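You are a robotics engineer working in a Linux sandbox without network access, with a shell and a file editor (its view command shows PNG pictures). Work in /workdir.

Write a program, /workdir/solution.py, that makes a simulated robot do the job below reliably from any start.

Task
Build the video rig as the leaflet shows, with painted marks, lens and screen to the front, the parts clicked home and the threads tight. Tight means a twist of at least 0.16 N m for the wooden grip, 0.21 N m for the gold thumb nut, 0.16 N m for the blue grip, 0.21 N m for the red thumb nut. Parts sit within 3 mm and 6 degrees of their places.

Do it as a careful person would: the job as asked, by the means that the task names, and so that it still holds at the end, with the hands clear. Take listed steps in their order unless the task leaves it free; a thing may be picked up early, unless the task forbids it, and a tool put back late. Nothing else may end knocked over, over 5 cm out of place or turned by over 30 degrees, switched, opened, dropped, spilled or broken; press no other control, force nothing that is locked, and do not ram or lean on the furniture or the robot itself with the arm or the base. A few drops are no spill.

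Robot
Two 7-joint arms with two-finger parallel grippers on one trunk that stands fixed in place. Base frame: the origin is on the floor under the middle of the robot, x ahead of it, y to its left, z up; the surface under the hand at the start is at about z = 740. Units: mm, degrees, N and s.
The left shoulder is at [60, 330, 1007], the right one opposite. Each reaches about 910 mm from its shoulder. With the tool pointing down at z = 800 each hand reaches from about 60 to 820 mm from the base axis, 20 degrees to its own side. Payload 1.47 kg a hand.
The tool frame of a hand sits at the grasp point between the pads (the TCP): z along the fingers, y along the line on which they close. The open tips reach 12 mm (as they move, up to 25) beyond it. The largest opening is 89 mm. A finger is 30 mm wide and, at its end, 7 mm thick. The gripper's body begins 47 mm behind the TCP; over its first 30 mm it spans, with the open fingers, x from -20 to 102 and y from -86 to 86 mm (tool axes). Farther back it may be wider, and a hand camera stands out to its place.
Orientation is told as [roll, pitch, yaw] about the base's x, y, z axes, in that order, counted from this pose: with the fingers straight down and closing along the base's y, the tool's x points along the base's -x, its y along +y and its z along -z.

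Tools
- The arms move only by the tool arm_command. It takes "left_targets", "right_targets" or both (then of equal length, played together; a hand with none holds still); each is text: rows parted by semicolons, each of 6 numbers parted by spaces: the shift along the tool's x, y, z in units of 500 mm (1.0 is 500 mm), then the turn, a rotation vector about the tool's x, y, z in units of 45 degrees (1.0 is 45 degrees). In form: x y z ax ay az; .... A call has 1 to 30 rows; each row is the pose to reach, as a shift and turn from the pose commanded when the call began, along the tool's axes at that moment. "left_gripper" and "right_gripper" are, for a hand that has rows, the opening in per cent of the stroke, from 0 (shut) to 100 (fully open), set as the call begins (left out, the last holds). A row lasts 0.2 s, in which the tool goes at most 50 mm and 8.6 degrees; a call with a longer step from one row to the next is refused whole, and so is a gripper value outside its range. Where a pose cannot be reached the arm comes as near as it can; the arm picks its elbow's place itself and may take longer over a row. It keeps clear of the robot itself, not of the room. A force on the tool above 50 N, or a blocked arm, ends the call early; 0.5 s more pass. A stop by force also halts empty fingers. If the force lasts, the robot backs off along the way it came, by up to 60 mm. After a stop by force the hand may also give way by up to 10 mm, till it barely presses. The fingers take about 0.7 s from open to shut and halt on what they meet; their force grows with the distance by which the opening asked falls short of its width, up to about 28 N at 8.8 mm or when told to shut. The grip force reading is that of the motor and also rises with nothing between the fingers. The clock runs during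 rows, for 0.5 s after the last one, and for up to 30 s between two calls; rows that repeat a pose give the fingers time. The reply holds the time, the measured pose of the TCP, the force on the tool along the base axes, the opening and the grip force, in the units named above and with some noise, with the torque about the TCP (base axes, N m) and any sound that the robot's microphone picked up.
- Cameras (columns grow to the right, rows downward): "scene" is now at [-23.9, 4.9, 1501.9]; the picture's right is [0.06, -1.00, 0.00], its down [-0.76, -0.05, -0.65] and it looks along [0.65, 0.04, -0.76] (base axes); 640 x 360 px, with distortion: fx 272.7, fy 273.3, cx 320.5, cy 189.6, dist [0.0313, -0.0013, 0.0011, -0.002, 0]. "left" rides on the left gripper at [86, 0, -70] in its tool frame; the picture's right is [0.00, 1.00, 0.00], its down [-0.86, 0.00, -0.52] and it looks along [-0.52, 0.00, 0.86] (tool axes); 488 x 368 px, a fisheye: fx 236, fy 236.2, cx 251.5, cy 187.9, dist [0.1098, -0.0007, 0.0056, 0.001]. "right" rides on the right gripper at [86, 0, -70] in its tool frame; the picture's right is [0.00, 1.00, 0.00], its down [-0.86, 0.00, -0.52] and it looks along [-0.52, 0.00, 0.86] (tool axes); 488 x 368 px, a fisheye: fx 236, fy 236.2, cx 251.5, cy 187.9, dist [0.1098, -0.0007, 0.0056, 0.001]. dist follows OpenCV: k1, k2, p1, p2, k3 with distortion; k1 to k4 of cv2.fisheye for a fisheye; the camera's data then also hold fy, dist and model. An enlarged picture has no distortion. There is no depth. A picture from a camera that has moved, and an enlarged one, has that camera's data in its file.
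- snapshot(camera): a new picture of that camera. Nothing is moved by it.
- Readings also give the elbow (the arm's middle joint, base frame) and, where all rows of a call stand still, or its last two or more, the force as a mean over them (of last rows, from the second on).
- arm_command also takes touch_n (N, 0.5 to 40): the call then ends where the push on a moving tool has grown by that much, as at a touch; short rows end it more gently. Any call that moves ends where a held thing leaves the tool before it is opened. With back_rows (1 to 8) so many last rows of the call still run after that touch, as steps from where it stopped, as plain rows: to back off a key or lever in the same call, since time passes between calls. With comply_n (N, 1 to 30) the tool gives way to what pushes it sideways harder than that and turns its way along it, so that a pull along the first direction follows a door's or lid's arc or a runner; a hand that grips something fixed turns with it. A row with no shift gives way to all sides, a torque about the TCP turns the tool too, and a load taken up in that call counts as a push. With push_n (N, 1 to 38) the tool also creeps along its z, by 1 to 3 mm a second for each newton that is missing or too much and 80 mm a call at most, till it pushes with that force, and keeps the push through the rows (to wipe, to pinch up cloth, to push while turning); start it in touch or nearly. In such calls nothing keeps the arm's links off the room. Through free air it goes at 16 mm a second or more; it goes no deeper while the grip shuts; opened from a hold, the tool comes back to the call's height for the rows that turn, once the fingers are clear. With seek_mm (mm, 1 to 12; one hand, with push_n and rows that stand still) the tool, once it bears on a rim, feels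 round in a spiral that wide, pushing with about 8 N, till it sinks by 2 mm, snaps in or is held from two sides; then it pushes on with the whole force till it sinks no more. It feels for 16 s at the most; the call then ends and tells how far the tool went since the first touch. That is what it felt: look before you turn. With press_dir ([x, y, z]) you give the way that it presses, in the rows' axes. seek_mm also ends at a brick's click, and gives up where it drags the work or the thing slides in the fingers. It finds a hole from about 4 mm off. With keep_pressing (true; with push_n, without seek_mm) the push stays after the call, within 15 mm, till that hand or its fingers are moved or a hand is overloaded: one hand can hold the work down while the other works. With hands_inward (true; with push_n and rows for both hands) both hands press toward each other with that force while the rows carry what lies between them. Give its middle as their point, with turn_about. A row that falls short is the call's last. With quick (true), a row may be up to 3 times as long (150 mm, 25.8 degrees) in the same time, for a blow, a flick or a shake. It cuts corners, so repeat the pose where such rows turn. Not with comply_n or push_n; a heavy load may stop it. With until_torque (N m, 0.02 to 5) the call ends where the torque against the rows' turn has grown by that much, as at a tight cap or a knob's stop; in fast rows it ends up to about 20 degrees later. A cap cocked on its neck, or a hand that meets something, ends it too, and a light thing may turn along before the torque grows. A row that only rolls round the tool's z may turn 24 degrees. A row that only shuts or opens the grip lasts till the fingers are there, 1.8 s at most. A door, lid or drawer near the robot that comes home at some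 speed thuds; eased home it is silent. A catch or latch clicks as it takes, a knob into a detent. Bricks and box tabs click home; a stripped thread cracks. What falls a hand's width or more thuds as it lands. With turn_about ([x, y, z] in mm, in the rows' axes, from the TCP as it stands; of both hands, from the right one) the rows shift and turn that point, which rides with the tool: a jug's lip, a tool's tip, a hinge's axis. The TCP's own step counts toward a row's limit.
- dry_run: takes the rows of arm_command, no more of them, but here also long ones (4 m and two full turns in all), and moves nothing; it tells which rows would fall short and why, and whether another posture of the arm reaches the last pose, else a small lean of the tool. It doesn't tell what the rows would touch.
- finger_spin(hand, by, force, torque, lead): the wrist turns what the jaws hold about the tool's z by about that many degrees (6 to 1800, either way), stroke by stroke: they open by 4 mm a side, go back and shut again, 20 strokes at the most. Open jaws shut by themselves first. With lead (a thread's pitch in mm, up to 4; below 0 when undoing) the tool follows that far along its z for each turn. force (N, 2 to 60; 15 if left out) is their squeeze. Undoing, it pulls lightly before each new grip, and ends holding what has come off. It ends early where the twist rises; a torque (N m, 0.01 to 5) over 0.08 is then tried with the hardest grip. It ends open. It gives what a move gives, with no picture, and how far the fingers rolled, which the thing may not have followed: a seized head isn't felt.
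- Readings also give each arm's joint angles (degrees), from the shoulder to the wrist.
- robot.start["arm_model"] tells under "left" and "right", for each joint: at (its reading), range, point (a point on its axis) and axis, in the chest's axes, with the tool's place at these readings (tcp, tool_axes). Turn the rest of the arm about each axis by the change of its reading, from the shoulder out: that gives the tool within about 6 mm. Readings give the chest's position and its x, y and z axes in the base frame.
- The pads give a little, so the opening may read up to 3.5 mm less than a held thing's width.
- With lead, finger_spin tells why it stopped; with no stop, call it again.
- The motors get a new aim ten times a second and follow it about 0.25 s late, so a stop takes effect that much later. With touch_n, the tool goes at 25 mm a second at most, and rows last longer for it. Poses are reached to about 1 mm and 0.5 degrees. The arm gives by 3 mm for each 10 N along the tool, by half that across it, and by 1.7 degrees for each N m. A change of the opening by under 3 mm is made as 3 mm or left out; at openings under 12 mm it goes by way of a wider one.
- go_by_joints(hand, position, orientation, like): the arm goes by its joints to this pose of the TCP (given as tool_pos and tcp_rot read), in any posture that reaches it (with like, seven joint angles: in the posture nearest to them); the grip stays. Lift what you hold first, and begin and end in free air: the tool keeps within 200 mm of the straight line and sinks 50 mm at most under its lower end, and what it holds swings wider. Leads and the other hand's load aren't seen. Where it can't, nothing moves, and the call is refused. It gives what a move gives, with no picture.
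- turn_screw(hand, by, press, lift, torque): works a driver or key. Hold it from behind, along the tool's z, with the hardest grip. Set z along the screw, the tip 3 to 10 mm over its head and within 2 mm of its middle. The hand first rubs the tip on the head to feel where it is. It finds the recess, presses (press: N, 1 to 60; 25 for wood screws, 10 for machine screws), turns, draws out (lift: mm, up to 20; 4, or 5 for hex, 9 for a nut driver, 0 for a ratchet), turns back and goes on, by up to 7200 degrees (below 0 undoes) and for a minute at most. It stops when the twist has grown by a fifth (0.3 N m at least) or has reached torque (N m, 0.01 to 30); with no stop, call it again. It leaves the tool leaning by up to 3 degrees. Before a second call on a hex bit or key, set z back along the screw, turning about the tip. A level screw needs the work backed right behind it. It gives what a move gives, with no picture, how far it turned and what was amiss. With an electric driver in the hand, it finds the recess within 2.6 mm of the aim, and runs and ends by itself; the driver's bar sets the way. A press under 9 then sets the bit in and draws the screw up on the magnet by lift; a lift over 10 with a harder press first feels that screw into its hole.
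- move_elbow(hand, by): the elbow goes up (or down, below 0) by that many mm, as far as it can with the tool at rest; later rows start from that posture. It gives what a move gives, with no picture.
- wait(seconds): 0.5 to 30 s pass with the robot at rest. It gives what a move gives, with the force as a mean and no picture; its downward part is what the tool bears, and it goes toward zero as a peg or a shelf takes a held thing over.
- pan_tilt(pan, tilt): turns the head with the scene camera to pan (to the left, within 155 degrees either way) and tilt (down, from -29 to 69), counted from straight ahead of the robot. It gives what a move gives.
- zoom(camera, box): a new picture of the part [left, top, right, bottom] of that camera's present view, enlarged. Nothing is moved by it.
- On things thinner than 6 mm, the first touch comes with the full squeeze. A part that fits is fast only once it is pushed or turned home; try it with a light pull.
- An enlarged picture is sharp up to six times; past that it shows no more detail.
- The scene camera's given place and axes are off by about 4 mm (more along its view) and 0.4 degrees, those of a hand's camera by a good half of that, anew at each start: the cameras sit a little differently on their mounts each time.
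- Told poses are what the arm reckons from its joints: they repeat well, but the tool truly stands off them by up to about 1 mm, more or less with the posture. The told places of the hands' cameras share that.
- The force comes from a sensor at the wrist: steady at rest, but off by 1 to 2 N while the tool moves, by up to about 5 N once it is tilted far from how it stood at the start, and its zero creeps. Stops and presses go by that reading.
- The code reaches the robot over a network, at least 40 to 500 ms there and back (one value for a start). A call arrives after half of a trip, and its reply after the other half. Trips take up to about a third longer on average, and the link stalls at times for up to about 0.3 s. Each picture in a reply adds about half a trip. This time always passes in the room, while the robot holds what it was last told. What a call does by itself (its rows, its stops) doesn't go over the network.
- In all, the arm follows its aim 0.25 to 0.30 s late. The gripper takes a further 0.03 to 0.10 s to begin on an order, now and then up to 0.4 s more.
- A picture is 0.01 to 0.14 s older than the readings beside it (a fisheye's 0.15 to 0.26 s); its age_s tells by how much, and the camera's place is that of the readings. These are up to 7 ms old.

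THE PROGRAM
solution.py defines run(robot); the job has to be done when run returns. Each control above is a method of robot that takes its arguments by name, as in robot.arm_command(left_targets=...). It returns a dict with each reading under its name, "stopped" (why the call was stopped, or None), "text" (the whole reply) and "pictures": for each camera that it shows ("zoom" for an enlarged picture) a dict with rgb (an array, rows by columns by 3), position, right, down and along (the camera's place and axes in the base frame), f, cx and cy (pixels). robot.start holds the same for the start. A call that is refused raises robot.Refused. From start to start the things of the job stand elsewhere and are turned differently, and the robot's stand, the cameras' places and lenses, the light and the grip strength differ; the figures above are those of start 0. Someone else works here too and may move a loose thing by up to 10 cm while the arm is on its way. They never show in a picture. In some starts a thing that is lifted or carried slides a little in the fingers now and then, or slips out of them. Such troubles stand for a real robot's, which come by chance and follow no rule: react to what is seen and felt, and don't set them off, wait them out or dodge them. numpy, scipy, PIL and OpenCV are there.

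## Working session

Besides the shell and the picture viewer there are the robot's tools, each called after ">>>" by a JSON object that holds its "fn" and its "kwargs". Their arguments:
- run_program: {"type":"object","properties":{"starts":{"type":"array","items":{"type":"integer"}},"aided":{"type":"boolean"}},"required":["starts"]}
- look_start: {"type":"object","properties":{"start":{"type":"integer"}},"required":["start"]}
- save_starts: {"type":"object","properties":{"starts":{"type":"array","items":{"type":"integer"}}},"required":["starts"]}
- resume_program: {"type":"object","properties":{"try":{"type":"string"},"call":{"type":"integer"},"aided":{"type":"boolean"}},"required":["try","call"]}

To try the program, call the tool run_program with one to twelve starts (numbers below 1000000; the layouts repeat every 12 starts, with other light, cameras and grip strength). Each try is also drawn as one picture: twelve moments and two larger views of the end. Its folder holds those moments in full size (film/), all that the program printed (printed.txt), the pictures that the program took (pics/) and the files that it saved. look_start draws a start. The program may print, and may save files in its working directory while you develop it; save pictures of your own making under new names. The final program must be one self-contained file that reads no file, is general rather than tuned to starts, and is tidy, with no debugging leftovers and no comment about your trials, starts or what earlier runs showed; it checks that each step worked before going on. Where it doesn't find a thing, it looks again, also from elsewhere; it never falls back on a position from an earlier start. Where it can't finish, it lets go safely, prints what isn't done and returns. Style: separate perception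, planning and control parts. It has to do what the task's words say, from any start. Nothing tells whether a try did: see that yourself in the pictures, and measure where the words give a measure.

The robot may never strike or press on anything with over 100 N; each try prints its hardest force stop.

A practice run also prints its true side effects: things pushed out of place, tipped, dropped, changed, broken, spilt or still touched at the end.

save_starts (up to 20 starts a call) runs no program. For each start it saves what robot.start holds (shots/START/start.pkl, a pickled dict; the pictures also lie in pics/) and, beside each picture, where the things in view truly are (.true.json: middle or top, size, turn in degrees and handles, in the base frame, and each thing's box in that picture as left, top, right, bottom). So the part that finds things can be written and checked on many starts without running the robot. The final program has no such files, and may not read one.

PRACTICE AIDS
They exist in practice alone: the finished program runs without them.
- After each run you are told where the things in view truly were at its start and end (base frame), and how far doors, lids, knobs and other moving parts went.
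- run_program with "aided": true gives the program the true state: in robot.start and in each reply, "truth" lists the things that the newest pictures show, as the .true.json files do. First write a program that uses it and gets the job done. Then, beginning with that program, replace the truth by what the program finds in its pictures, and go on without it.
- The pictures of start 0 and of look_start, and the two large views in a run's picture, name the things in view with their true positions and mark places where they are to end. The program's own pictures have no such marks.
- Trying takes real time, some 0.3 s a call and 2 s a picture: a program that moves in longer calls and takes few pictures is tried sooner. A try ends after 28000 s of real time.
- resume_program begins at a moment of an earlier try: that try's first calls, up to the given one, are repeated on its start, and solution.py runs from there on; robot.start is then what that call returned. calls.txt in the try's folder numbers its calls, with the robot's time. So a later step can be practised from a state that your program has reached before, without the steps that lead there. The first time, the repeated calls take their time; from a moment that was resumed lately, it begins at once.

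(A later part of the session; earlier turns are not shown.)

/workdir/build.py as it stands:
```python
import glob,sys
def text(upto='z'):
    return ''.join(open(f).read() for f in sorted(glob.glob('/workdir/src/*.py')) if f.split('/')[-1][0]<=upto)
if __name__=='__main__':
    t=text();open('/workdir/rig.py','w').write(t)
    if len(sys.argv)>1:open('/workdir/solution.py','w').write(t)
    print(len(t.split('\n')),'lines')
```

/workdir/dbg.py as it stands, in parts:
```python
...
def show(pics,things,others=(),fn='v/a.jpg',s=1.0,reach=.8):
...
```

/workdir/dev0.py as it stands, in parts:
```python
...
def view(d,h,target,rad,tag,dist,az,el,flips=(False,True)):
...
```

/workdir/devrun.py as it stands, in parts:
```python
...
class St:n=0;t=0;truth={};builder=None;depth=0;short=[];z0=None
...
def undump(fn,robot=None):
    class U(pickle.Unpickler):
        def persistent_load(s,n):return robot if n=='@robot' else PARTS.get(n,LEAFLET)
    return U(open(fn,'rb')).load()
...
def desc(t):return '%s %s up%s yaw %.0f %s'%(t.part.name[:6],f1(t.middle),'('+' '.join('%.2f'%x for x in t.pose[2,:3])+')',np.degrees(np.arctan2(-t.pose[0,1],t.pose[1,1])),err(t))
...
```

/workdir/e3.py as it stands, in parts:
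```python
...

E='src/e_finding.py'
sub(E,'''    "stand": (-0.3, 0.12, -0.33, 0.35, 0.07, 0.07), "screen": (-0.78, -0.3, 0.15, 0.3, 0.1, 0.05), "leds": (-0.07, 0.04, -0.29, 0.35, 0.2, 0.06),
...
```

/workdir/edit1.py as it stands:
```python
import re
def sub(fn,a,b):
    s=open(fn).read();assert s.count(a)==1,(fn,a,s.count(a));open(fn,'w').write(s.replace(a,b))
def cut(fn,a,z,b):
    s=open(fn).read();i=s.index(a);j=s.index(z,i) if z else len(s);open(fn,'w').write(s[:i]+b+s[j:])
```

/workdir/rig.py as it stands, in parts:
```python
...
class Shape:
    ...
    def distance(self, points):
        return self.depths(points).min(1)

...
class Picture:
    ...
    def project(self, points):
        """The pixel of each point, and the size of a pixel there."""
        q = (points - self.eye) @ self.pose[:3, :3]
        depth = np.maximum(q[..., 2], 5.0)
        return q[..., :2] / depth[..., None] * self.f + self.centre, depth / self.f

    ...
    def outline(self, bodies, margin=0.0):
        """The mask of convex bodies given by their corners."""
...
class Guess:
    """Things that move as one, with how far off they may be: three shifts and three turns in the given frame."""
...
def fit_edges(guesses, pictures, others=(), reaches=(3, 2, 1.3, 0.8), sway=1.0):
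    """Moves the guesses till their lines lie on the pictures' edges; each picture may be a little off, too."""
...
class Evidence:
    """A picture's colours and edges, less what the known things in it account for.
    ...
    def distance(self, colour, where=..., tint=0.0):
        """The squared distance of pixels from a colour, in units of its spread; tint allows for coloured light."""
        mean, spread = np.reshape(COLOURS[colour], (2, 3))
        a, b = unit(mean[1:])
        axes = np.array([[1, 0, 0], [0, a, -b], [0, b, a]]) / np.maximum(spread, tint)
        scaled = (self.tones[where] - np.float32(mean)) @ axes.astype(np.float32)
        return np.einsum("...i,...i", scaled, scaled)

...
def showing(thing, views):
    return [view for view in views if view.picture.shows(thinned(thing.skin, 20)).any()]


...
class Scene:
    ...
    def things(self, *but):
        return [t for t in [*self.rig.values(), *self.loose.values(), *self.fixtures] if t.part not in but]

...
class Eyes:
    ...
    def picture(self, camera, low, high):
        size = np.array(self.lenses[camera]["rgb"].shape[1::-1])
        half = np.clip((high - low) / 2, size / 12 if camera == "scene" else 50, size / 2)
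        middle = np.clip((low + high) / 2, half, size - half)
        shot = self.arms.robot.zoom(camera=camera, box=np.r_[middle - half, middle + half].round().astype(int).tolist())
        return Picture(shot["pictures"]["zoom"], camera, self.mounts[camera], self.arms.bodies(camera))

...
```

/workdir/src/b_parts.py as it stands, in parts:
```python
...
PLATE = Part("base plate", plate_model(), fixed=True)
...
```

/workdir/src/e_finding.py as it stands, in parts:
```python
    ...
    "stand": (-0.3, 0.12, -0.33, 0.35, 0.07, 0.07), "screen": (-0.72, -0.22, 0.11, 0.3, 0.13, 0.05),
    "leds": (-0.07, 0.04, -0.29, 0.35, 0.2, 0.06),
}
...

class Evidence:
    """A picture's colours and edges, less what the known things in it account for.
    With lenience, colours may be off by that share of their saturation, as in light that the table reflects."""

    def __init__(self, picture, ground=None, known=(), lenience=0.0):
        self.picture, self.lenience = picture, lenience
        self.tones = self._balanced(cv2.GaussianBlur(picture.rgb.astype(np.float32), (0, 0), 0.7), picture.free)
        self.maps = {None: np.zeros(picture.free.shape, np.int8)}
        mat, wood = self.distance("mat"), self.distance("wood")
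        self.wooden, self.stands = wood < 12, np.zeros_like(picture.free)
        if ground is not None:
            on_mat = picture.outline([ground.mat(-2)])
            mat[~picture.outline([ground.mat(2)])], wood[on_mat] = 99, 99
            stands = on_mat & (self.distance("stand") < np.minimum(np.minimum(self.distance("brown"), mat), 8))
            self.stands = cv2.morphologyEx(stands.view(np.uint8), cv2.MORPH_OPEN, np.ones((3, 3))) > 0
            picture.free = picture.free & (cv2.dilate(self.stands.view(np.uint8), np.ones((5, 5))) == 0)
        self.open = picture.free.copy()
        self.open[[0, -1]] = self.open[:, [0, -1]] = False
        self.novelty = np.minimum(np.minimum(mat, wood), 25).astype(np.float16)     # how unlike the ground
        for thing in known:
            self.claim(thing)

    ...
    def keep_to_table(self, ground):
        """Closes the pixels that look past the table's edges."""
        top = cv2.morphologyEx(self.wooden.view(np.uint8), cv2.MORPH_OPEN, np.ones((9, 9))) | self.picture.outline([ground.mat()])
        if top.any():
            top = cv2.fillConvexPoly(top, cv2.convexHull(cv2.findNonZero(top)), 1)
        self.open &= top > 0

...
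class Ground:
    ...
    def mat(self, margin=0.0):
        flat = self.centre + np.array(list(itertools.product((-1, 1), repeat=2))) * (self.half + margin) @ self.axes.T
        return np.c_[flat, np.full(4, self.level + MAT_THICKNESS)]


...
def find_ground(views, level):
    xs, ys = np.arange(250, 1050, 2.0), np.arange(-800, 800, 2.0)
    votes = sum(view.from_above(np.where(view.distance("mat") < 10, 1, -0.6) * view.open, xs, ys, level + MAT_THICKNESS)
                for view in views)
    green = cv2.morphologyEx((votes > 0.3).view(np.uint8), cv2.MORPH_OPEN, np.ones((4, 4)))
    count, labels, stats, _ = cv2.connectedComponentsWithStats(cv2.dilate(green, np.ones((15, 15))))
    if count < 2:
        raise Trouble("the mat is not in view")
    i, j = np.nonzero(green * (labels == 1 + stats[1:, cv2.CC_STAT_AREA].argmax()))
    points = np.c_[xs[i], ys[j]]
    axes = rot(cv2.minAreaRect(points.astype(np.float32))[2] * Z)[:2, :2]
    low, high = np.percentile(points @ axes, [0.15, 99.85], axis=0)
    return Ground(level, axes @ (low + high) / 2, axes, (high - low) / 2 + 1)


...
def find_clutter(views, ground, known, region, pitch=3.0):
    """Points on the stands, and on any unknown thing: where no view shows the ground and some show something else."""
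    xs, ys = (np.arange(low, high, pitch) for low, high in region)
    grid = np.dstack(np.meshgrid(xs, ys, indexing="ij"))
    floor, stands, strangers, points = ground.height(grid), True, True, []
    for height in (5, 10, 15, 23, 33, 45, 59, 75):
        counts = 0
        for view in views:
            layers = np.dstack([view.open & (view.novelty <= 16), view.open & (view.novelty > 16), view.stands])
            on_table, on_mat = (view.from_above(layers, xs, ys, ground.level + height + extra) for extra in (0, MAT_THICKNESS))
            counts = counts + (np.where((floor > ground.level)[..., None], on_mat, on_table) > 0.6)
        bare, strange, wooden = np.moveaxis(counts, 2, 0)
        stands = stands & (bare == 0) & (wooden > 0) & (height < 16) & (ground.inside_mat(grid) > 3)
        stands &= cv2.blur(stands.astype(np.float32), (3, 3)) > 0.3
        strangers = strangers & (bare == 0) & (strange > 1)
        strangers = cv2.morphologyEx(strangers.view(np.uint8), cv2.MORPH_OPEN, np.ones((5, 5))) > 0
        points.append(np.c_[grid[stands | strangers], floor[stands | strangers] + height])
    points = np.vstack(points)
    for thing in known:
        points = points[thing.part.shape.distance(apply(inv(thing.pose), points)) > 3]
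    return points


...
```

```bash
cd /workdir && cat src/h_job.py | tail -n +331; cat q2.py q3.py q4.py dbg.py
```

```text
        else:
            hands.let_go()

    def move_aside(self, part, depth=0):
        """Puts a part down somewhere free; tells whether that is done, or only room was made for it."""
        try:
            transfer = self.pick_up(part, aside=True)
        except Blocked:
            return self.make_room(part, depth)
        self.put_down(transfer.target)
        return True

    def make_room(self, part, depth=0):
        """Moves away a neighbour that keeps the fingers from a part, or else draws the part into the open."""
        scene = self.scene
        for other in neighbours(scene.loose[part], scene) if depth < 2 else ():
            with suppress(Blocked):
                self.move_aside(other.part, depth + 1)
                return False
        if depth > 0:
            raise Blocked("no grasp is free")
        hand, tool, shift = plan_drag(scene.loose[part], scene)
        self.hands.travel(hand, backed(tool, 40), 0)
        self.hands.drag(hand, tool, shift)
        scene.loose[part] = Thing(part, shifted(scene.loose[part].pose, shift))
        self.look_again(hand, part)
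        return False

    def clear_away(self, bar_too, *but):
        """Moves the parts that lie where the rig will need the room."""
        for part in list(self.scene.loose):
            if part not in {*but, *self.fast} and in_the_way(self.scene.loose[part].skin, self.scene, bar_too).any():
                self.persist(partial(self.move_aside, part), 8)

    # ---- Moving the base plate

    def draw_plate_near(self):
        """Takes the base plate by its front frame and slides it to the site."""
        arms, hands, scene = self.arms, self.hands, self.scene
        plate, width = scene.rig[PLATE], 60.4
        if np.less(gap(plate.pose, scene.site), (10, 3)).all():
            return True
        hand = "left" if plate.pose[1, 3] > 0 else "right"
        grasp = upright_tool((FRONT_X, 0, 12 + fingertip(width + 10)), 90 * SIDE[hand])
        hands.travel(hand, backed(plate.pose @ grasp, STANDOFF), width + 10)
        self.find_rig(self.pictures(hand, plate.middle, 130))
        arms.move(hand, backed(plate.pose @ grasp, 7), 20)
        arms.move(hand, backed(plate.pose @ grasp, -4), 1.2, touch_n=3)
        arms.move(hand, backed(arms.tool(hand), fingertip(width) - fingertip(width + 10) + 1.6))
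        arms.stay(hand, 1, width - 10)
        if abs(arms.opening(hand) - width) < 4:
            held = inv(arms.tool(hand)) @ plate.pose
            arms.move(hand, scene.site @ inv(held), 6, touch_n=25)
            scene.move_rig(arms.tool(hand) @ held)
        arms.stay(hand, 1, width + 10)
        hands.withdraw(hand, STANDOFF)
        self.find_rig(self.pictures(hand, plate.middle, 130))
        return np.less(gap(plate.pose, scene.site), (10, 3)).all()

    def push_plate_back(self):
        """Slides the rig back to where the base plate lay; tells whether it is there."""
        hands, plate = self.hands, self.scene.rig[PLATE]
        if np.less(gap(plate.pose, self.home), (2.5, 1.2)).all():
            return True
        for hand in HANDS:
            hands.park(hand)
        for hand in HANDS:
            hands.go(hand, shifted(plate.pose @ pushing_pose(hand), -16 * plate.pose[:3, 0]), 0)
        for goal in (self.home @ pose(-6 * X), self.home):
            self.find_rig([self.eyes.close_up(camera, plate.middle, 150) for camera in ("scene",) + HANDS])
            hands.push_plate(goal)
        for hand in HANDS:
            hands.withdraw(hand, STANDOFF)
        self.find_rig([self.eyes.close_up(camera, plate.middle, 150) for camera in ("scene",) + HANDS])
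        return np.less(gap(plate.pose, self.home), (25, 10)).all()

    # ---- Building

    def aim(self):
        """From above its seat: lines the held part up by eye; returns the seat."""
        hands, scene, grip = self.hands, self.scene, self.hands.grip
        part = grip.load.part
        parent, hover = PARTS[part.parent], pose((part.entry + HOVER) * Z)
        for _ in range(4):
            mouth = apply(scene.seat(part), (part.entry + 0.35 * part.shape.high[2]) * Z)
            guess, views = self.look_in_hand(mouth, part.shape.radius + 32)
            pictures = [view.picture for view in views]
            T, certainty = facing(guess.things[0], views, scene.things())
            if part.turns == 1 and certainty >= self.marks.get(part, MARK_UNKNOWN) - 1 and certainty and gap(T, guess.pose)[1] > 90:
                self.marks.pop(part, None)
                raise Trouble("its mark does not face the front")
            if guess.support < 0.4 or part.joint == "thread" and not on_tool_axis(grip):
                raise Trouble("it is not in the hand as it should be")
            self.find_rig(pictures, guess.things)
            seats = fit_pair(guess, scene.rig[parent], pictures, scene.things(parent)) @ part.spins
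            seat = seats[gap(seats, guess.pose)[1].argmin()]
            grip.load.pose = inv(self.arms.tool(grip.hand)) @ guess.pose
            off, turn = gap(guess.pose, seat @ hover)
            if off < 2.5 and turn < 2:
                return seat
            tool = seat @ hover @ inv(grip.load.pose)
            if turn > 25 or not reaches(grip.hand, tool, 2, 160) or scene.obstacles().room(grip.hand, tool, grip.grasp.width) < 1:
                break
            self.arms.follow(grip.hand, np.array([*line(self.arms.tool(grip.hand), tool, 10), tool]))
            hands.check_grip()
        raise Trouble("it cannot be lined up in this grasp")

    def put_in(self, target):
        """Puts the held part into its seat and lets go; tells whether it is built in."""
        hands, scene, grip = self.hands, self.scene, self.hands.grip
        part, hand, clicks = grip.load.part, grip.hand, self.arms.clicks
        above = shifted(target, np.outer(part.entry + HOVER + np.array([10, 17, 24]), Z)) @ inv(grip.load.pose)
        hands.travel(hand, above[np.sum(reaches(hand, above[1:], 4))])
        for offsets in SEARCHES:
            seat = self.aim()
            rise = letting_go(scene.obstacles(), hand, seat @ inv(grip.load.pose), grip.grasp.width, part, -0.3)[1]
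            if rise is None:
                raise Trouble("the fingers have no room at the seat")
            if hands.insert(seat, rise, offsets):
                break
        else:
            raise Trouble("it does not go in")
        if part.joint == "thread":
            fast = hands.screw_on(TORQUE_MARGIN * part.tight)
        else:
            fast = self.arms.clicks > clicks
            hands.let_go()
        if fast:
            self.fast.add(part)
        hands.withdraw(hand)
        return self.secure(part, hand)

    def look_at_seat(self, hand, part):
        """Sees how a part sits that was left at its seat; returns that seat."""
        scene, thing = self.scene, self.scene.loose[part]
        place, radius = apply(scene.seat(part), (part.entry + part.shape.high[2]) / 2 * Z), part.shape.radius + 30
        pictures = self.pictures(hand, place, radius) if hand else self.look_round(place, radius, 2)
        self.find_rig(pictures)
        guess = fit_at_seat(thing, scene.seat(part), self.views(pictures, part), scene.things(part))
        if guess is None and hand:
            return self.look_at_seat(None, part)
        if guess is None:
            self.fast.discard(part)
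            scene.lost[part] = scene.loose.pop(part)
            raise Trouble("it is not in its seat")
        parent = PARTS[part.parent]
        seat = fit_pair(guess, scene.rig[parent], pictures, scene.things(part, parent))
        scene.loose[part] = guess.things[0]
        return seat

    def sits_well(self, part, seat):
        return np.less(misfit(self.scene.loose[part], seat), (3, 3, 5.5) if part in self.fast else (2.5, 2.2, 4.5)).all()

    def secure(self, part, hand=None):
        """Checks a part that is in its seat, and drives it home if need be; tells whether it is built in."""
        scene, felt_home, put_there = self.scene, False, hand is not None
        for attempt in range(3):
            seat = self.look_at_seat(hand, part)
            if hand and not self.sits_well(part, seat) and (part in self.fast or not in_mouth(scene.loose[part], seat)):
                seat = self.look_at_seat(None, part)
            well, inside = self.sits_well(part, seat), in_mouth(scene.loose[part], seat)
            if (well or inside and felt_home) and (part in self.fast or part.joint == "slide" and (put_there or felt_home)):
                scene.rig[part] = Thing(part, scene.seat(part))
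                del scene.loose[part]
                return True
            if attempt == 2 or not inside:
                break
            if part.joint == "thread":
                hand = self.tighten(part)
            else:
                hand, height = self.press(part, seat, hand)
                felt_home = abs(height) < 2
                if height < -4.5:
                    scene.lost[part] = scene.loose.pop(part)
                    raise Trouble("it is not in its seat")
        self.fast.discard(part)
        self.pull_out.add(part)
        return False

    def press(self, part, seat, hand):
        """Presses a part home with shut fingertips; returns the hand that did it, and how far above its seat it felt the part."""
        scene, thing, clicks = self.scene, self.scene.loose[part], self.arms.clicks
        hand, tool = plan_press(Thing(part, seat), scene.obstacles(part), [hand, OTHER[hand]] if hand else list(HANDS))
        self.hands.travel(hand, shifted(tool, (max(misfit(thing, seat)[1], 0) + 9) * Z), 0)
        height = self.hands.press_home(hand, tool, (7, 15, 23, 30, 36) if part.joint == "click" else (7,))
        if self.arms.clicks > clicks:
            self.fast.add(part)
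        return hand, height

    def tighten(self, part):
        """Takes a part that stands on its thread and screws it tight; returns the hand that did it."""
        transfer = Regrasps(self.scene.loose[part], self.scene).search(0)
        if transfer is None:
            raise Trouble("no grasp is free")
        hand, grasp = transfer.hand, transfer.grasp
        self.hands.travel(hand, backed(transfer.source @ grasp.pose, STANDOFF), grasp.width + transfer.spread)
        self.hands.grasp(hand, Thing(part, transfer.source), grasp)
        if self.hands.screw_on(TORQUE_MARGIN * part.tight):
            self.fast.add(part)
        self.hands.withdraw(hand)
        return hand

    def advance(self, part):
        """Takes a part one transfer further; tells whether it is built in."""
        scene = self.scene
        if part not in scene.loose:
            self.search(part)
        seated = in_mouth(scene.loose[part], scene.seat(part))
        if seated and part not in self.pull_out:
            return self.secure(part)
        self.pull_out.discard(part)
        try:
            transfer = self.pick_up(part, aside=not self.make_out_mark(part))
        except Blocked:
            return self.make_room(part)
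        except Caught:
            if seated and part.joint == "click":
                self.fast.add(part)
            raise
        try:
            if transfer.onward:
                self.hand_over(transfer.onward)
                transfer = transfer.onward
            return self.put_in(transfer.target) if transfer.final else self.put_down(transfer.target)
        except Trouble as trouble:
            if not isinstance(trouble, Slipped):
                self.shunned.append((transfer.hand, transfer.target @ transfer.grasp.pose))
            raise

    def build_in(self, part):
        if part is BAR:
            self.clear_away(True, part)
        self.shunned.clear()
        self.persist(partial(self.advance, part), 40)

    def audit(self):
        """Looks the rig over from three sides; parts that are no longer in it are taken for lost."""
        scene = self.scene
        pictures = self.look_round(apply(scene.rig[PLATE].pose, (20, 0, 110)), 210, 2)
        self.find_rig(pictures)
        views = [Evidence(picture) for picture in pictures]
        for part in KIT[::-1]:
            alike, area = colour_areas(scene.rig[part], views, scene.things(part))
            if alike < 0.25 * area - 20 and all(PARTS[other.parent] is not part for other in KIT if other in scene.rig):
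                scene.lost[part] = scene.rig.pop(part)
                self.fast.discard(part)

    def build(self):
        """Builds in, in the leaflet's order, whatever is not in the rig."""
        self.clear_away(False)
        self.persist(self.draw_plate_near, 4)
        for _ in range(2):
            for part in KIT:
                if part not in self.scene.rig:
                    self.build_in(part)
            with suppress(Trouble):
                self.audit()
            if len(self.scene.rig) > len(KIT):
                break

    def finish(self):
        """Empties the hands, slides the rig back and takes the hands away; tells whether the rig is back."""
        with suppress(Trouble):
            self.recover(None)
            if self.hands.grip:
                self.hands.let_go()
        try:
            self.persist(self.push_plate_back, 3)
            return True
        except Trouble:
            return False
        finally:
            for hand in HANDS:
                with suppress(Trouble):
                    self.hands.park(hand)


def survey(arms, eyes):
    for _ in range(2):
        with suppress(Trouble):
            return Survey(arms, eyes).first_look()
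    return None


def run(robot):
    arms = Arms(robot)
    eyes = Eyes(arms)
    scene = survey(arms, eyes)
    if scene is None:
        print("Nothing is built: the base plate was not found.")
        return
    builder = Builder(arms, eyes, scene)
    try:
        builder.build()
    except Trouble as trouble:
        print(f"Gave up: {trouble}.")
    if not builder.finish():
        print("Not done: the base plate is not back in its place.")
    missing = [part.name for part in KIT if part not in scene.rig]
    print(f"Not done: {', '.join(missing)}." if missing else "The rig is built.")
# regression of recheck: prints error against truth
from dbg import *
import glob
for fn in sys.argv[1:]:
  for f in sorted(glob.glob('runs/'+fn+'*look*')):
    o=undump(f);thing,pics,ground,others=o[:4];t0=time.time()
    if o[-1]:St.truth={o[-1]['name']:o[-1]}
    mk=lambda ps:[Evidence(p,ground,[t for t in others if t.part is not PLATE]) for p in ps]
    r=rig.recheck(thing,mk(pics),mk(o[4]),ground,others)
    print(f[9:-9],r and desc(r),'%.0fs'%(time.time()-t0),flush=True)
from dbg import *
import glob
_s=rig.sighting_at
def sa(part,T,views,ground,known,spread=1.5):
    r=_s(part,T,views,ground,known,spread)
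    if r:
        vs=showing(r.thing,views);g=Guess([r.thing],[.01]*6);fit_edges([g],[v.picture for v in vs],known,(.8,.8))
        print('   ',len(views),'from',f1(Thing(part,T).middle),'->',desc(r.thing),'merit %.0f q %.2f area %.0f sup %.2f seen %.0f'%(r.merit,r.quality,r.area,g.support,g.seen))
    return r
rig.sighting_at=sa
for fn in sys.argv[1:]:
  for f in sorted(glob.glob('runs/'+fn+'*look*')):
    o=undump(f);thing,pics,ground,others=o[:4];t0=time.time()
    if o[-1]:St.truth={o[-1]['name']:o[-1]}
    print(f,desc(thing),[p.camera for p in pics],[p.camera for p in o[4]])
    mk=lambda ps:[Evidence(p,ground,[t for t in others if t.part is not PLATE]) for p in ps]
    r=rig.recheck(thing,mk(pics),mk(o[4]),ground,others)
    print(f[9:-9],r and desc(r),'%.0fs'%(time.time()-t0),flush=True)
from dbg import *
ims=[]
for f in ['runs/029_start28/k/0317_look.pkl','runs/028_start26/k/0398_look.pkl']:
    o=undump(f);thing,pics,ground,others=o[:4];tr=o[-1];print(tr)
    v=[Evidence(p,ground,[t for t in others if t.part is not PLATE]) for p in pics]
    T=pose(np.array(tr['centre'])-thing.part.shape.middle+[0,0,thing.middle[2]-tr['centre'][2]])
    g=Guess([Thing(thing.part,T)],[3,3,.5,.2,.2,3]);fit_edges([g],pics[:1],others);print(desc(g.things[0]),g.support,g.seen)
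    show(pics[:1],[Thing(thing.part,T)],fn='/tmp/a.png',s=3);a=cv2.imread('/tmp/a.png')
    show(pics[:1],g.things,fn='/tmp/a.png',s=3);b=cv2.imread('/tmp/a.png')
    c=(pics[0].project(g.things[0].middle)[0]*3).astype(int)
    m=cv2.resize((pics[0].free*255).astype(np.uint8),None,fx=3,fy=3)
    ims.append(np.hstack([x[c[1]-300:c[1]+200,c[0]-230:c[0]+230] for x in (a,b,np.dstack([m]*3))]))
cv2.imwrite('v/a.jpg',np.vstack(ims))
import os,sys
os.makedirs('/tmp/w',exist_ok=True);_c=os.getcwd();os.chdir('/tmp/w')
from devrun import *
os.chdir(_c)
def show(pics,things,others=(),fn='v/a.jpg',s=1.0,reach=.8):
    ims=[]
    for p in pics:
        im=cv2.resize((255*(p.rgb/255.)**.65).astype(np.uint8),None,fx=s,fy=s,interpolation=cv2.INTER_CUBIC)
        for t in things:
            pts,al,ln=model_lines(t,p,[o for o in list(things)+list(others) if o is not t])
            if not len(pts):continue
            px,gr=p.project(pts);n=unit(np.cross(pts-p.eye,al))@p.pose[:3,:2]
            off,st=p.nearest_edges(px,unit(n),max(2,int(np.ceil(reach/gr.mean()))))
            for q,o,w,g in zip(px,off,st,gr):
                cv2.circle(im,tuple(np.round(((q+.5)*s-.5)*8).astype(int)),10,(0,255,0) if w>.4 and abs(o*g)<.4+.5*g else (255,0,255),-1,cv2.LINE_AA,3)
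        ims.append(im)
    H=max(i.shape[0] for i in ims)
    cv2.imwrite(fn,np.hstack([np.pad(i,((0,H-i.shape[0]),(0,0),(0,0))) for i in ims])[...,::-1],[1,92])
```

```bash
cd /workdir && cat > q5.py <<'E'
from dbg import *
import glob
ims=[]
for f in sys.argv[1:]:
    f=glob.glob('runs/'+f+'*look*')[0]
    o=undump(f);thing,pics,ground,others=o[:4];tr=o[-1]
    p=pics[0];free0=p.free.copy()
    v=Evidence(p,ground,[t for t in others if t.part is not PLATE])
    c=p.project(thing.middle)[0].astype(int)
    sl=np.s_[max(c[1]-90,0):c[1]+90,max(c[0]-110,0):c[0]+110]
    rgb=(255*(p.rgb[sl]/255.)**.65).astype(np.uint8)[...,::-1]
    st=v.stands[sl]
    t=v.tones[sl].astype(np.float32)
    a=np.dstack([st*255]*3).astype(np.uint8)
    b=np.dstack([np.clip((t[...,0]+1.8)*120,0,255),np.clip((t[...,1]+.5)*250,0,255),np.clip((t[...,2]+.8)*250,0,255)]).astype(np.uint8)
    ims.append(cv2.resize(np.hstack([rgb,a,b]),(1320,360),interpolation=cv2.INTER_NEAREST))
    # column through the stand
    x=c[0]
    print(f,c)
    for y in range(c[1]-20,min(c[1]+80,p.size[1]),5):
        print(y,p.rgb[y,x],np.round(v.tones[y,x].astype(float),2),'stand %.1f brown %.1f mat %.1f black %.1f'%tuple(v.distance(k,(y,x)) for k in('stand','brown','mat','black')))
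cv2.imwrite('v/a.jpg',np.vstack(ims))
E
python3 q5.py 029_start28/k/0317 028_start26/k/0398; grep -n -i "card\|\"brown\"" src/b_parts.py
```

```text
runs/029_start28/k/0317_look.pkl [229 253]
233 [61 44 26] [-0.45  0.2  -0.32] stand 1.4 brown 3.5 mat 91.5 black 14.8
238 [37 28 21] [-0.78  0.15 -0.07] stand 15.6 brown 8.5 mat 52.2 black 4.5
243 [15 16 27] [-1.13 -0.13  0.54] stand 174.7 brown 92.6 mat 168.9 black 34.0
248 [15 18 31] [-1.04 -0.24  0.56] stand 193.7 brown 91.9 mat 180.4 black 39.7
253 [15 19 32] [-1.04 -0.25  0.59] stand 206.5 brown 98.3 mat 196.7 black 43.5
258 [14 18 31] [-1.03 -0.26  0.58] stand 204.1 brown 95.5 mat 191.5 black 42.8
263 [13 19 32] [-1.05 -0.3   0.6 ] stand 216.4 brown 98.3 mat 202.6 black 46.2
268 [13 17 31] [-1.06 -0.29  0.62] stand 222.0 brown 102.7 mat 212.6 black 47.7
273 [14 19 33] [-1.02 -0.3   0.6 ] stand 215.5 brown 98.0 mat 201.6 black 46.2
278 [13 19 33] [-1.03 -0.34  0.59] stand 219.8 brown 97.4 mat 202.4 black 47.4
283 [13 18 32] [-1.07 -0.32  0.62] stand 226.8 brown 102.4 mat 215.0 black 49.1
288 [12 16 29] [-1.04 -0.24  0.55] stand 191.3 brown 90.0 mat 176.2 black 39.0
293 [27 27 33] [-0.65 -0.09  0.27] stand 84.3 brown 42.7 mat 63.7 black 15.0
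298 [17 21 30] [-0.88 -0.2   0.42] stand 139.2 brown 65.0 mat 112.6 black 25.9
303 [16 20 34] [-0.96 -0.28  0.57] stand 199.2 brown 91.7 mat 182.9 black 42.0
308 [17 20 35] [-0.95 -0.24  0.59] stand 202.7 brown 97.9 mat 193.7 black 43.2
313 [17 21 35] [-0.91 -0.25  0.56] stand 194.5 brown 91.4 mat 179.8 black 41.2
318 [17 22 37] [-0.9  -0.28  0.58] stand 205.4 brown 94.9 mat 191.1 black 44.3
323 [20 28 49] [-0.67 -0.34  0.62] stand 229.4 brown 103.8 mat 217.6 black 54.1
328 [28 40 68] [-0.42 -0.39  0.62] stand 238.9 brown 106.1 mat 223.2 black 60.6
runs/028_start26/k/0398_look.pkl [236 267]
247 [14 20 36] [-1.04 -0.27  0.52] stand 184.7 brown 84.0 mat 163.0 black 37.1
252 [13 20 38] [-1.03 -0.31  0.56] stand 204.4 brown 91.5 mat 184.8 black 42.8
257 [14 19 37] [-1.04 -0.25  0.59] stand 203.7 brown 96.7 mat 192.8 black 42.6
262 [13 19 38] [-1.04 -0.28  0.6 ] stand 214.3 brown 99.9 mat 203.9 black 45.7
267 [15 21 39] [-1.   -0.3   0.57] stand 204.2 brown 92.6 mat 186.7 black 43.1
272 [15 21 41] [-0.99 -0.3   0.59] stand 211.8 brown 96.3 mat 196.9 black 45.3
277 [16 22 41] [-0.97 -0.29  0.58] stand 208.2 brown 95.5 mat 193.7 black 44.5
282 [17 22 38] [-0.88 -0.19  0.45] stand 146.0 brown 69.5 mat 123.2 black 27.9
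287 [37 39 47] [-0.49 -0.07  0.19] stand 63.5 brown 33.3 mat 44.7 black 12.6
292 [41 43 53] [-0.49 -0.07  0.25] stand 76.0 brown 39.8 mat 57.0 black 15.4
297 [18 23 37] [-0.84 -0.18  0.41] stand 133.0 brown 63.1 mat 107.8 black 24.7
302 [46 48 54] [-0.37 -0.06  0.17] stand 57.4 brown 31.4 mat 41.2 black 13.2
307 [16 23 43] [-0.91 -0.29  0.56] stand 199.9 brown 91.1 mat 182.0 black 42.7
312 [15 22 41] [-0.94 -0.3   0.58] stand 206.5 brown 93.6 mat 189.5 black 44.3
317 [17 23 44] [-0.88 -0.26  0.58] stand 201.3 brown 94.3 mat 187.8 black 43.4
322 [27 38 71] [-0.5  -0.32  0.61] stand 219.0 brown 100.6 mat 205.2 black 53.4
327 [27 45 80] [-0.37 -0.44  0.54] stand 217.8 brown 95.8 mat 183.5 black 55.4
332 [50 72 59] [-0.19 -0.36 -0.13] stand 54.8 brown 78.3 mat 0.9 black 21.7
337 [49 70 59] [-0.18 -0.34 -0.11] stand 52.2 brown 71.9 mat 0.9 black 20.6
342 [52 73 61] [-0.15 -0.33 -0.12] stand 50.6 brown 71.9 mat 0.9 black 21.0
62:def card_model(size, colour):
67:    return card_model(size, colour) + box(span(size[0]), span(tab[0]), (size[2], tab[1]), colour)
222:ORANGE, TEAL, CARD = (14.6, 29.7, 43.7), (14.4, 39.5, 47.5), (2.1, 23.8, 31.7)
231:    Part("orange battery", card_model(ORANGE, "orange"), "camera", (4, 37, 35.7), 29.3,
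234:    Part("memory card", card_model(CARD, "blue"), "camera", (4, -38, 44.7), 20.3,
235:         turns=2, press=(0, 0, 32), mark=label(CARD)),
240:    Part("wooden grip", grip_model("brown"), "base plate", (STUD_X, STUD_Y, 12.5), 12.5, "thread", ROUND, tight=0.16, travel=6),
253:    Part("teal battery", card_model(TEAL, "teal"), "LED light", (4, 0, 33.6), 34,
```

View /workdir/v/a.jpg

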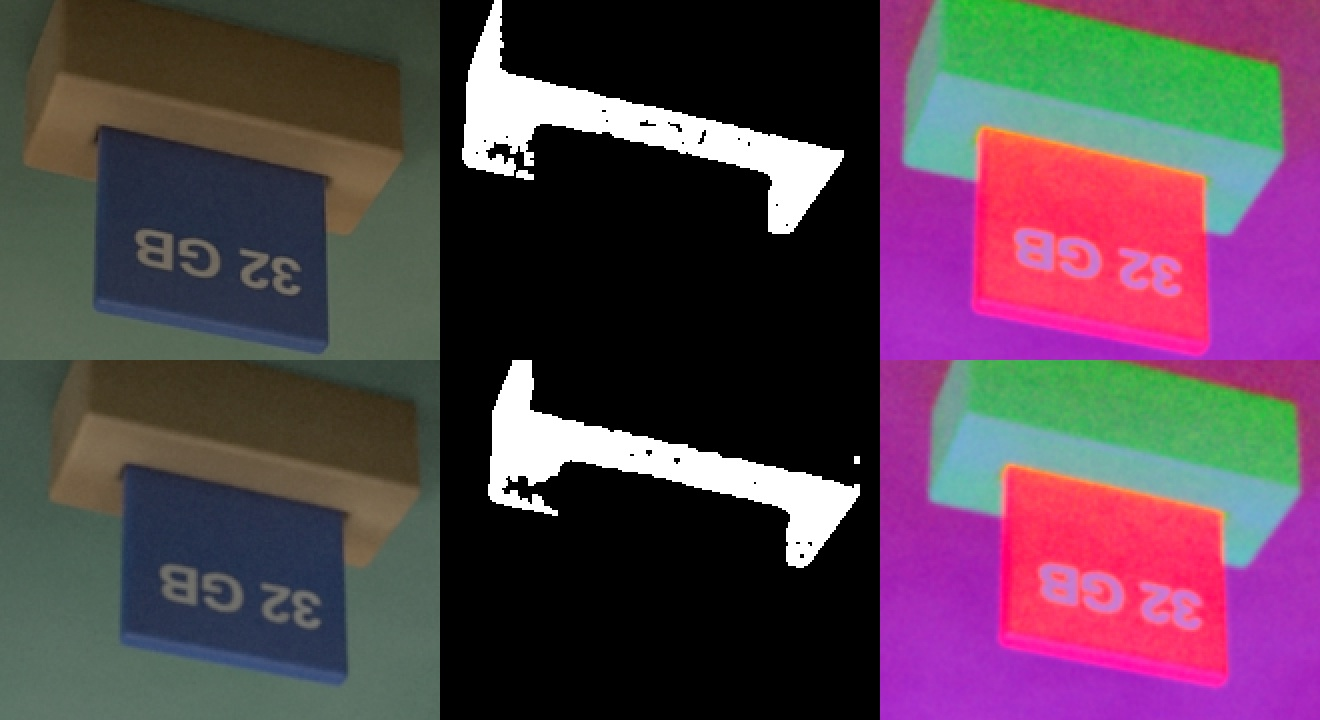

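```bash
cd /workdir && sed -i 's/range(c\[1\]-20,min(c\[1\]+80,p.size\[1\]),5)/range(c[1]-90,c[1]-20,8)/' q5.py && python3 q5.py 029_start28/k/0317 028_start26/k/0398; ls runs/029_start28/k | sed -n 1,200p | tr '\n' ' '
```

```text
runs/029_start28/k/0317_look.pkl [229 253]
163 [25 32 22] [-0.87 -0.29 -0.17] stand 42.2 brown 64.1 mat 3.2 black 9.6
171 [18 23 15] [-1.1  -0.25 -0.2 ] stand 36.2 brown 56.5 mat 8.7 black 6.6
179 [27 19  6] [-1.27  0.21 -0.65] stand 30.3 brown 34.0 mat 211.6 black 30.7
187 [29 21  8] [-1.16  0.2  -0.58] stand 20.0 brown 23.5 mat 176.4 black 24.2
195 [32 24  9] [-1.09  0.18 -0.59] stand 20.0 brown 28.8 mat 173.6 black 24.9
203 [34 23  9] [-1.05  0.22 -0.58] stand 19.9 brown 21.2 mat 182.9 black 25.8
211 [36 25 10] [-1.02  0.22 -0.58] stand 19.1 brown 20.3 mat 181.4 black 25.7
219 [70 50 30] [-0.33  0.2  -0.32] stand 1.3 brown 4.3 mat 90.3 black 16.5
227 [59 43 25] [-0.47  0.2  -0.34] stand 1.6 brown 3.5 mat 95.1 black 15.0
runs/028_start26/k/0398_look.pkl [236 267]
177 [26 21  9] [-1.22  0.17 -0.52] stand 15.0 brown 21.2 mat 146.6 black 18.8
185 [27 20  8] [-1.2   0.22 -0.56] stand 19.3 brown 19.1 mat 174.5 black 23.0
193 [31 25 12] [-1.06  0.17 -0.52] stand 12.4 brown 18.6 mat 143.0 black 18.9
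201 [32 25 12] [-1.03  0.19 -0.51] stand 11.8 brown 16.5 mat 143.5 black 18.9
209 [34 27 14] [-0.98  0.19 -0.49] stand 9.8 brown 13.0 mat 137.1 black 17.8
217 [46 35 19] [-0.71  0.21 -0.46] stand 6.9 brown 8.8 mat 134.0 black 19.3
225 [64 50 33] [-0.39  0.22 -0.33] stand 2.1 brown 3.0 mat 97.9 black 16.5
233 [64 50 34] [-0.38  0.2  -0.31] stand 1.6 brown 3.4 mat 89.0 black 15.3
241 [14 17 28] [-1.16 -0.14  0.45] stand 144.6 brown 72.6 mat 128.5 black 25.3
0063_look.pkl 0072_hand.pkl 0095_look.pkl 0104_hand.pkl 0112_look.pkl 0120_hand.pkl 0123_hand.pkl 0136_seat.pkl 0140_look.pkl 0148_look.pkl 0157_hand.pkl 0160_hand.pkl 0174_seat.pkl 0178_look.pkl 0187_hand.pkl 0190_hand.pkl 0198_seat.pkl 0210_seat.pkl 0214_look.pkl 0218_look.pkl 0226_hand.pkl 0238_look.pkl 0247_hand.pkl 0255_look.pkl 0264_hand.pkl 0267_hand.pkl 0280_seat.pkl 0286_look.pkl 0295_hand.pkl 0298_hand.pkl 0301_hand.pkl 0313_seat.pkl 0317_look.pkl 0325_look.pkl 0361_look.pkl 0365_look.pkl 0374_hand.pkl 0377_hand.pkl 0386_seat.pkl 0390_look.pkl 0399_hand.pkl 0402_hand.pkl 0414_seat.pkl 0420_look.pkl 0429_hand.pkl 0439_look.pkl 0448_hand.pkl 0451_hand.pkl 0462_seat.pkl 0468_look.pkl 0478_hand.pkl 0489_look.pkl 0529_look.pkl 0533_look.pkl 0541_hand.pkl 0553_look.pkl 0562_hand.pkl 0565_hand.pkl 0579_seat.pkl 0585_look.pkl 0594_hand.pkl 0602_look.pkl 0611_hand.pkl 0614_hand.pkl 0628_seat.pkl 0632_look.pkl 0641_hand.pkl 0644_hand.pkl 0653_seat.pkl 0659_look.pkl 0668_hand.pkl 0672_hand.pkl 0682_look.pkl 0691_hand.pkl 0694_hand.pkl 0709_seat.pkl 0715_look.pkl 0724_hand.pkl 0727_hand.pkl 0742_seat.pkl 0746_look.pkl 0752_look.pkl 0756_look.pkl 0765_hand.pkl 0768_hand.pkl 0771_hand.pkl 0774_hand.pkl 0786_seat.pkl 0801_seat.pkl 0814_seat.pkl 0839_look.pkl 0843_look.pkl 0851_look.pkl 0867_hand.pkl 0871_hand.pkl 0882_look.pkl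 0888_look.pkl 0896_hand.pkl 0899_hand.pkl 0913_seat.pkl 0920_look.pkl 0931_hand.pkl 0941_look.pkl 0950_hand.pkl 0962_look.pkl 0970_hand.pkl 0973_hand.pkl 0988_seat.pkl 0994_look.pkl 1000_look.pkl 1009_hand.pkl 1012_hand.pkl 1029_seat.pkl 1033_look.pkl 1042_hand.pkl 1045_hand.pkl 1052_seat.pkl 1064_seat.pkl 1073_seat.pkl 1084_seat.pkl 1099_look.pkl 
```

```bash
cd /workdir && cat > /tmp/e.py <<'E'
from edit1 import *
f='src/e_finding.py'
sub(f,'''    "leds": (-0.07, 0.04, -0.29, 0.35, 0.2, 0.06),''','''    "leds": (-0.07, 0.04, -0.29, 0.35, 0.2, 0.06), "shaded stand": (-1.0, 0.2, -0.52, 0.3, 0.08, 0.05),''')
sub(f,'''            stands = on_mat & (self.distance("stand") < np.minimum(np.minimum(self.distance("brown"), mat), 8))
            self.stands = cv2.morphologyEx(stands.view(np.uint8), cv2.MORPH_OPEN, np.ones((3, 3))) > 0
            picture.free = picture.free & (cv2.dilate(self.stands.view(np.uint8), np.ones((5, 5))) == 0)
''','''            limit = on_mat * np.minimum(np.minimum(self.distance("brown"), mat), 8)
            self.stands = solid(self.distance("stand") < limit)
            sides = solid(self.distance("shaded stand") < np.minimum(limit, np.minimum(self.distance("gold"), self.distance("yellow"))))
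            picture.free = picture.free & (cv2.dilate((self.stands | sides).view(np.uint8), np.ones((5, 5))) == 0)
''')
sub(f,'''class Evidence:''','''def solid(mask, size=3):
    """A mask without its specks and thin lines."""
    return cv2.morphologyEx(mask.view(np.uint8), cv2.MORPH_OPEN, np.ones((size, size))) > 0


class Evidence:''')
sub(f,'''        top = cv2.morphologyEx(self.wooden.view(np.uint8), cv2.MORPH_OPEN, np.ones((9, 9))) | self.picture.outline([ground.mat()])
''','''        top = (solid(self.wooden, 9) | self.picture.outline([ground.mat()])).view(np.uint8)
''')
sub(f,'''    green = cv2.morphologyEx((votes > 0.3).view(np.uint8), cv2.MORPH_OPEN, np.ones((4, 4)))
''','''    green = solid(votes > 0.3, 4).view(np.uint8)
''')
sub(f,'''        strangers = strangers & (bare == 0) & (strange > 1)
        strangers = cv2.morphologyEx(strangers.view(np.uint8), cv2.MORPH_OPEN, np.ones((5, 5))) > 0
''','''        strangers = solid(strangers & (bare == 0) & (strange > 1), 5)
''')
E
PYTHONPATH=. python3 /tmp/e.py && python3 build.py && python3 q3.py 029_start28/k/0317 028_start26/k/0398
```

```text
3280 lines
runs/029_start28/k/0317_look.pkl memory (540.5 229.8 762.7) up(-0.00 0.00 1.00) yaw -1 err(0.5 -0.2 -1.3) ['left', 'scene'] ['scene', 'left']
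    3 from (542.4 229.6 762.8) -> memory (541.5 229.4 762.9) up(-0.00 -0.00 1.00) yaw -180 err(1.5 -0.6 -1.1) merit 275 q 0.62 area 306 sup 0.87 seen 199
    3 from (541.3 229.1 763.0) -> memory (540.6 229.0 762.7) up(-0.00 0.00 -1.00) yaw 180 err(0.6 -1.0 -1.3) merit 221 q 0.63 area 384 sup 0.70 seen 189
    3 from (542.9 226.4 764.7) -> memory (543.9 229.9 764.2) up(0.21 0.03 0.98) yaw 1 err(3.9 -0.1 0.2) merit 263 q 0.63 area 222 sup 0.81 seen 215
    3 from (540.5 229.8 762.7) -> memory (538.0 228.4 763.4) up(-0.17 -0.04 0.98) yaw -1 err(-2.0 -1.6 -0.6) merit 271 q 0.62 area 275 sup 0.75 seen 201
    3 from (538.0 228.4 759.6) -> memory (541.0 233.0 758.8) up(-0.00 1.00 0.00) yaw -89 err(1.0 3.0 -5.2) merit 51 q 0.38 area 119 sup 0.45 seen 196
    2 from (538.0 228.4 763.4) -> memory (538.2 228.2 763.6) up(-0.18 -0.04 0.98) yaw -1 err(-1.8 -1.8 -0.4) merit 110 q 0.62 area 88 sup 0.91 seen 85
start28/k/0317 memory (538.2 228.2 763.6) up(-0.18 -0.04 0.98) yaw -1 err(-1.8 -1.8 -0.4) 2s
runs/028_start26/k/0398_look.pkl memory (539.8 278.9 765.0) up(0.00 0.00 1.00) yaw 1 err(-0.2 -1.1 1.0) ['left', 'scene'] ['scene', 'scene', 'left']
    4 from (539.0 279.7 765.2) -> memory (539.2 279.5 764.5) up(0.00 0.00 1.00) yaw 1 err(-0.8 -0.5 0.5) merit 375 q 0.73 area 502 sup 0.74 seen 245
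    4 from (539.6 280.1 765.4) -> memory (539.2 279.5 764.5) up(0.00 -0.00 -1.00) yaw -179 err(-0.8 -0.5 0.5) merit 331 q 0.75 area 518 sup 0.73 seen 245
    4 from (534.5 279.6 764.8) -> memory (539.2 279.5 764.5) up(-0.00 -0.00 1.00) yaw -179 err(-0.8 -0.5 0.5) merit 320 q 0.72 area 365 sup 0.72 seen 245
    4 from (540.6 279.4 764.9) -> memory (541.0 280.4 763.9) up(0.29 0.91 -0.29) yaw -67 err(1.0 0.4 -0.1) merit 238 q 0.57 area 535 sup 0.61 seen 252
    4 from (544.4 282.0 765.7) -> memory (543.5 281.4 763.3) up(0.21 -0.06 -0.98) yaw -175 err(3.5 1.4 -0.7) merit 311 q 0.76 area 419 sup 0.89 seen 260
    4 from (541.8 282.8 765.3) -> memory (543.2 280.9 764.1) up(0.05 -0.98 0.21) yaw 147 err(3.2 0.9 0.1) merit 194 q 0.50 area 367 sup 0.56 seen 263
    4 from (539.8 278.9 765.0) -> memory (539.2 279.5 764.5) up(0.00 0.00 1.00) yaw 1 err(-0.8 -0.5 0.5) merit 374 q 0.73 area 502 sup 0.74 seen 245
    4 from (539.2 279.5 760.5) -> memory (543.5 284.9 759.9) up(0.26 0.96 -0.09) yaw 108 err(3.5 4.9 -4.1) merit 105 q 0.44 area 223 sup 0.52 seen 267
    2 from (539.2 279.5 764.5) -> memory (538.7 279.8 765.1) up(-0.00 0.00 1.00) yaw 1 err(-1.3 -0.2 1.1) merit 106 q 0.60 area 166 sup 0.71 seen 93
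start26/k/0398 memory (538.7 279.8 765.1) up(-0.00 0.00 1.00) yaw 1 err(-1.3 -0.2 1.1) 2s
```

```bash
cd /workdir && cat > q6.py <<'E'
from dbg import *
import glob
f=glob.glob('runs/'+sys.argv[1]+'*look*')[0]
o=undump(f);thing,pics,ground,others=o[:4];tr=o[-1];print(tr)
St.truth={tr['name']:tr}
allp=list(pics)+list(o[4])
vs=[Evidence(p,ground,[t for t in others if t.part is not PLATE]) for p in allp]
vs=showing(thing,vs);allp=[v.picture for v in vs]
part=thing.part
free=Guess([thing],[6,6,3.75,12,12,12]);fit_edges([free],allp,others,(5,4,3,2,1.3,.8));print('free',desc(free.things[0]),free.support,free.seen)
flat=Guess([thing],[4.5,4.5,.5,.2,.2,12]);fit_edges([flat],allp,others,(5,4,3,2,1.3,.8));print('flat',desc(flat.things[0]),flat.support,flat.seen)
rows=[]
for g in (free,flat):
    ims=[]
    for p in allp:
        px,gr=p.project(thing.middle);s=gr*420/70
        show([p],g.things,fn='/tmp/a.png',s=s);a=cv2.imread('/tmp/a.png');c=(px*s).astype(int)
        a=np.pad(a,((300,300),(300,300),(0,0)));ims.append(a[c[1]+90:c[1]+510,c[0]+90:c[0]+510])
    rows.append(np.hstack(ims))
cv2.imwrite('v/a.jpg',np.vstack(rows))
E
python3 q6.py 029_start28/k/0317
```

```text
{'name': 'memory card', 'centre': [540.0, 230.0, 764.0], 'size': [24.0, 2.0, 32.0], 'yaw': -90.0, 'tilt': 0, 'foot_top_z': [748.0, 780.0]}
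free memory (538.0 228.4 763.4) up(-0.17 -0.04 0.98) yaw -1 err(-2.0 -1.6 -0.6) 0.7666779470179853 217.21197290110885
flat memory (541.0 229.2 763.0) up(0.00 0.00 1.00) yaw -0 err(1.0 -0.8 -1.0) 0.7852411416575286 197.88427221421222
```

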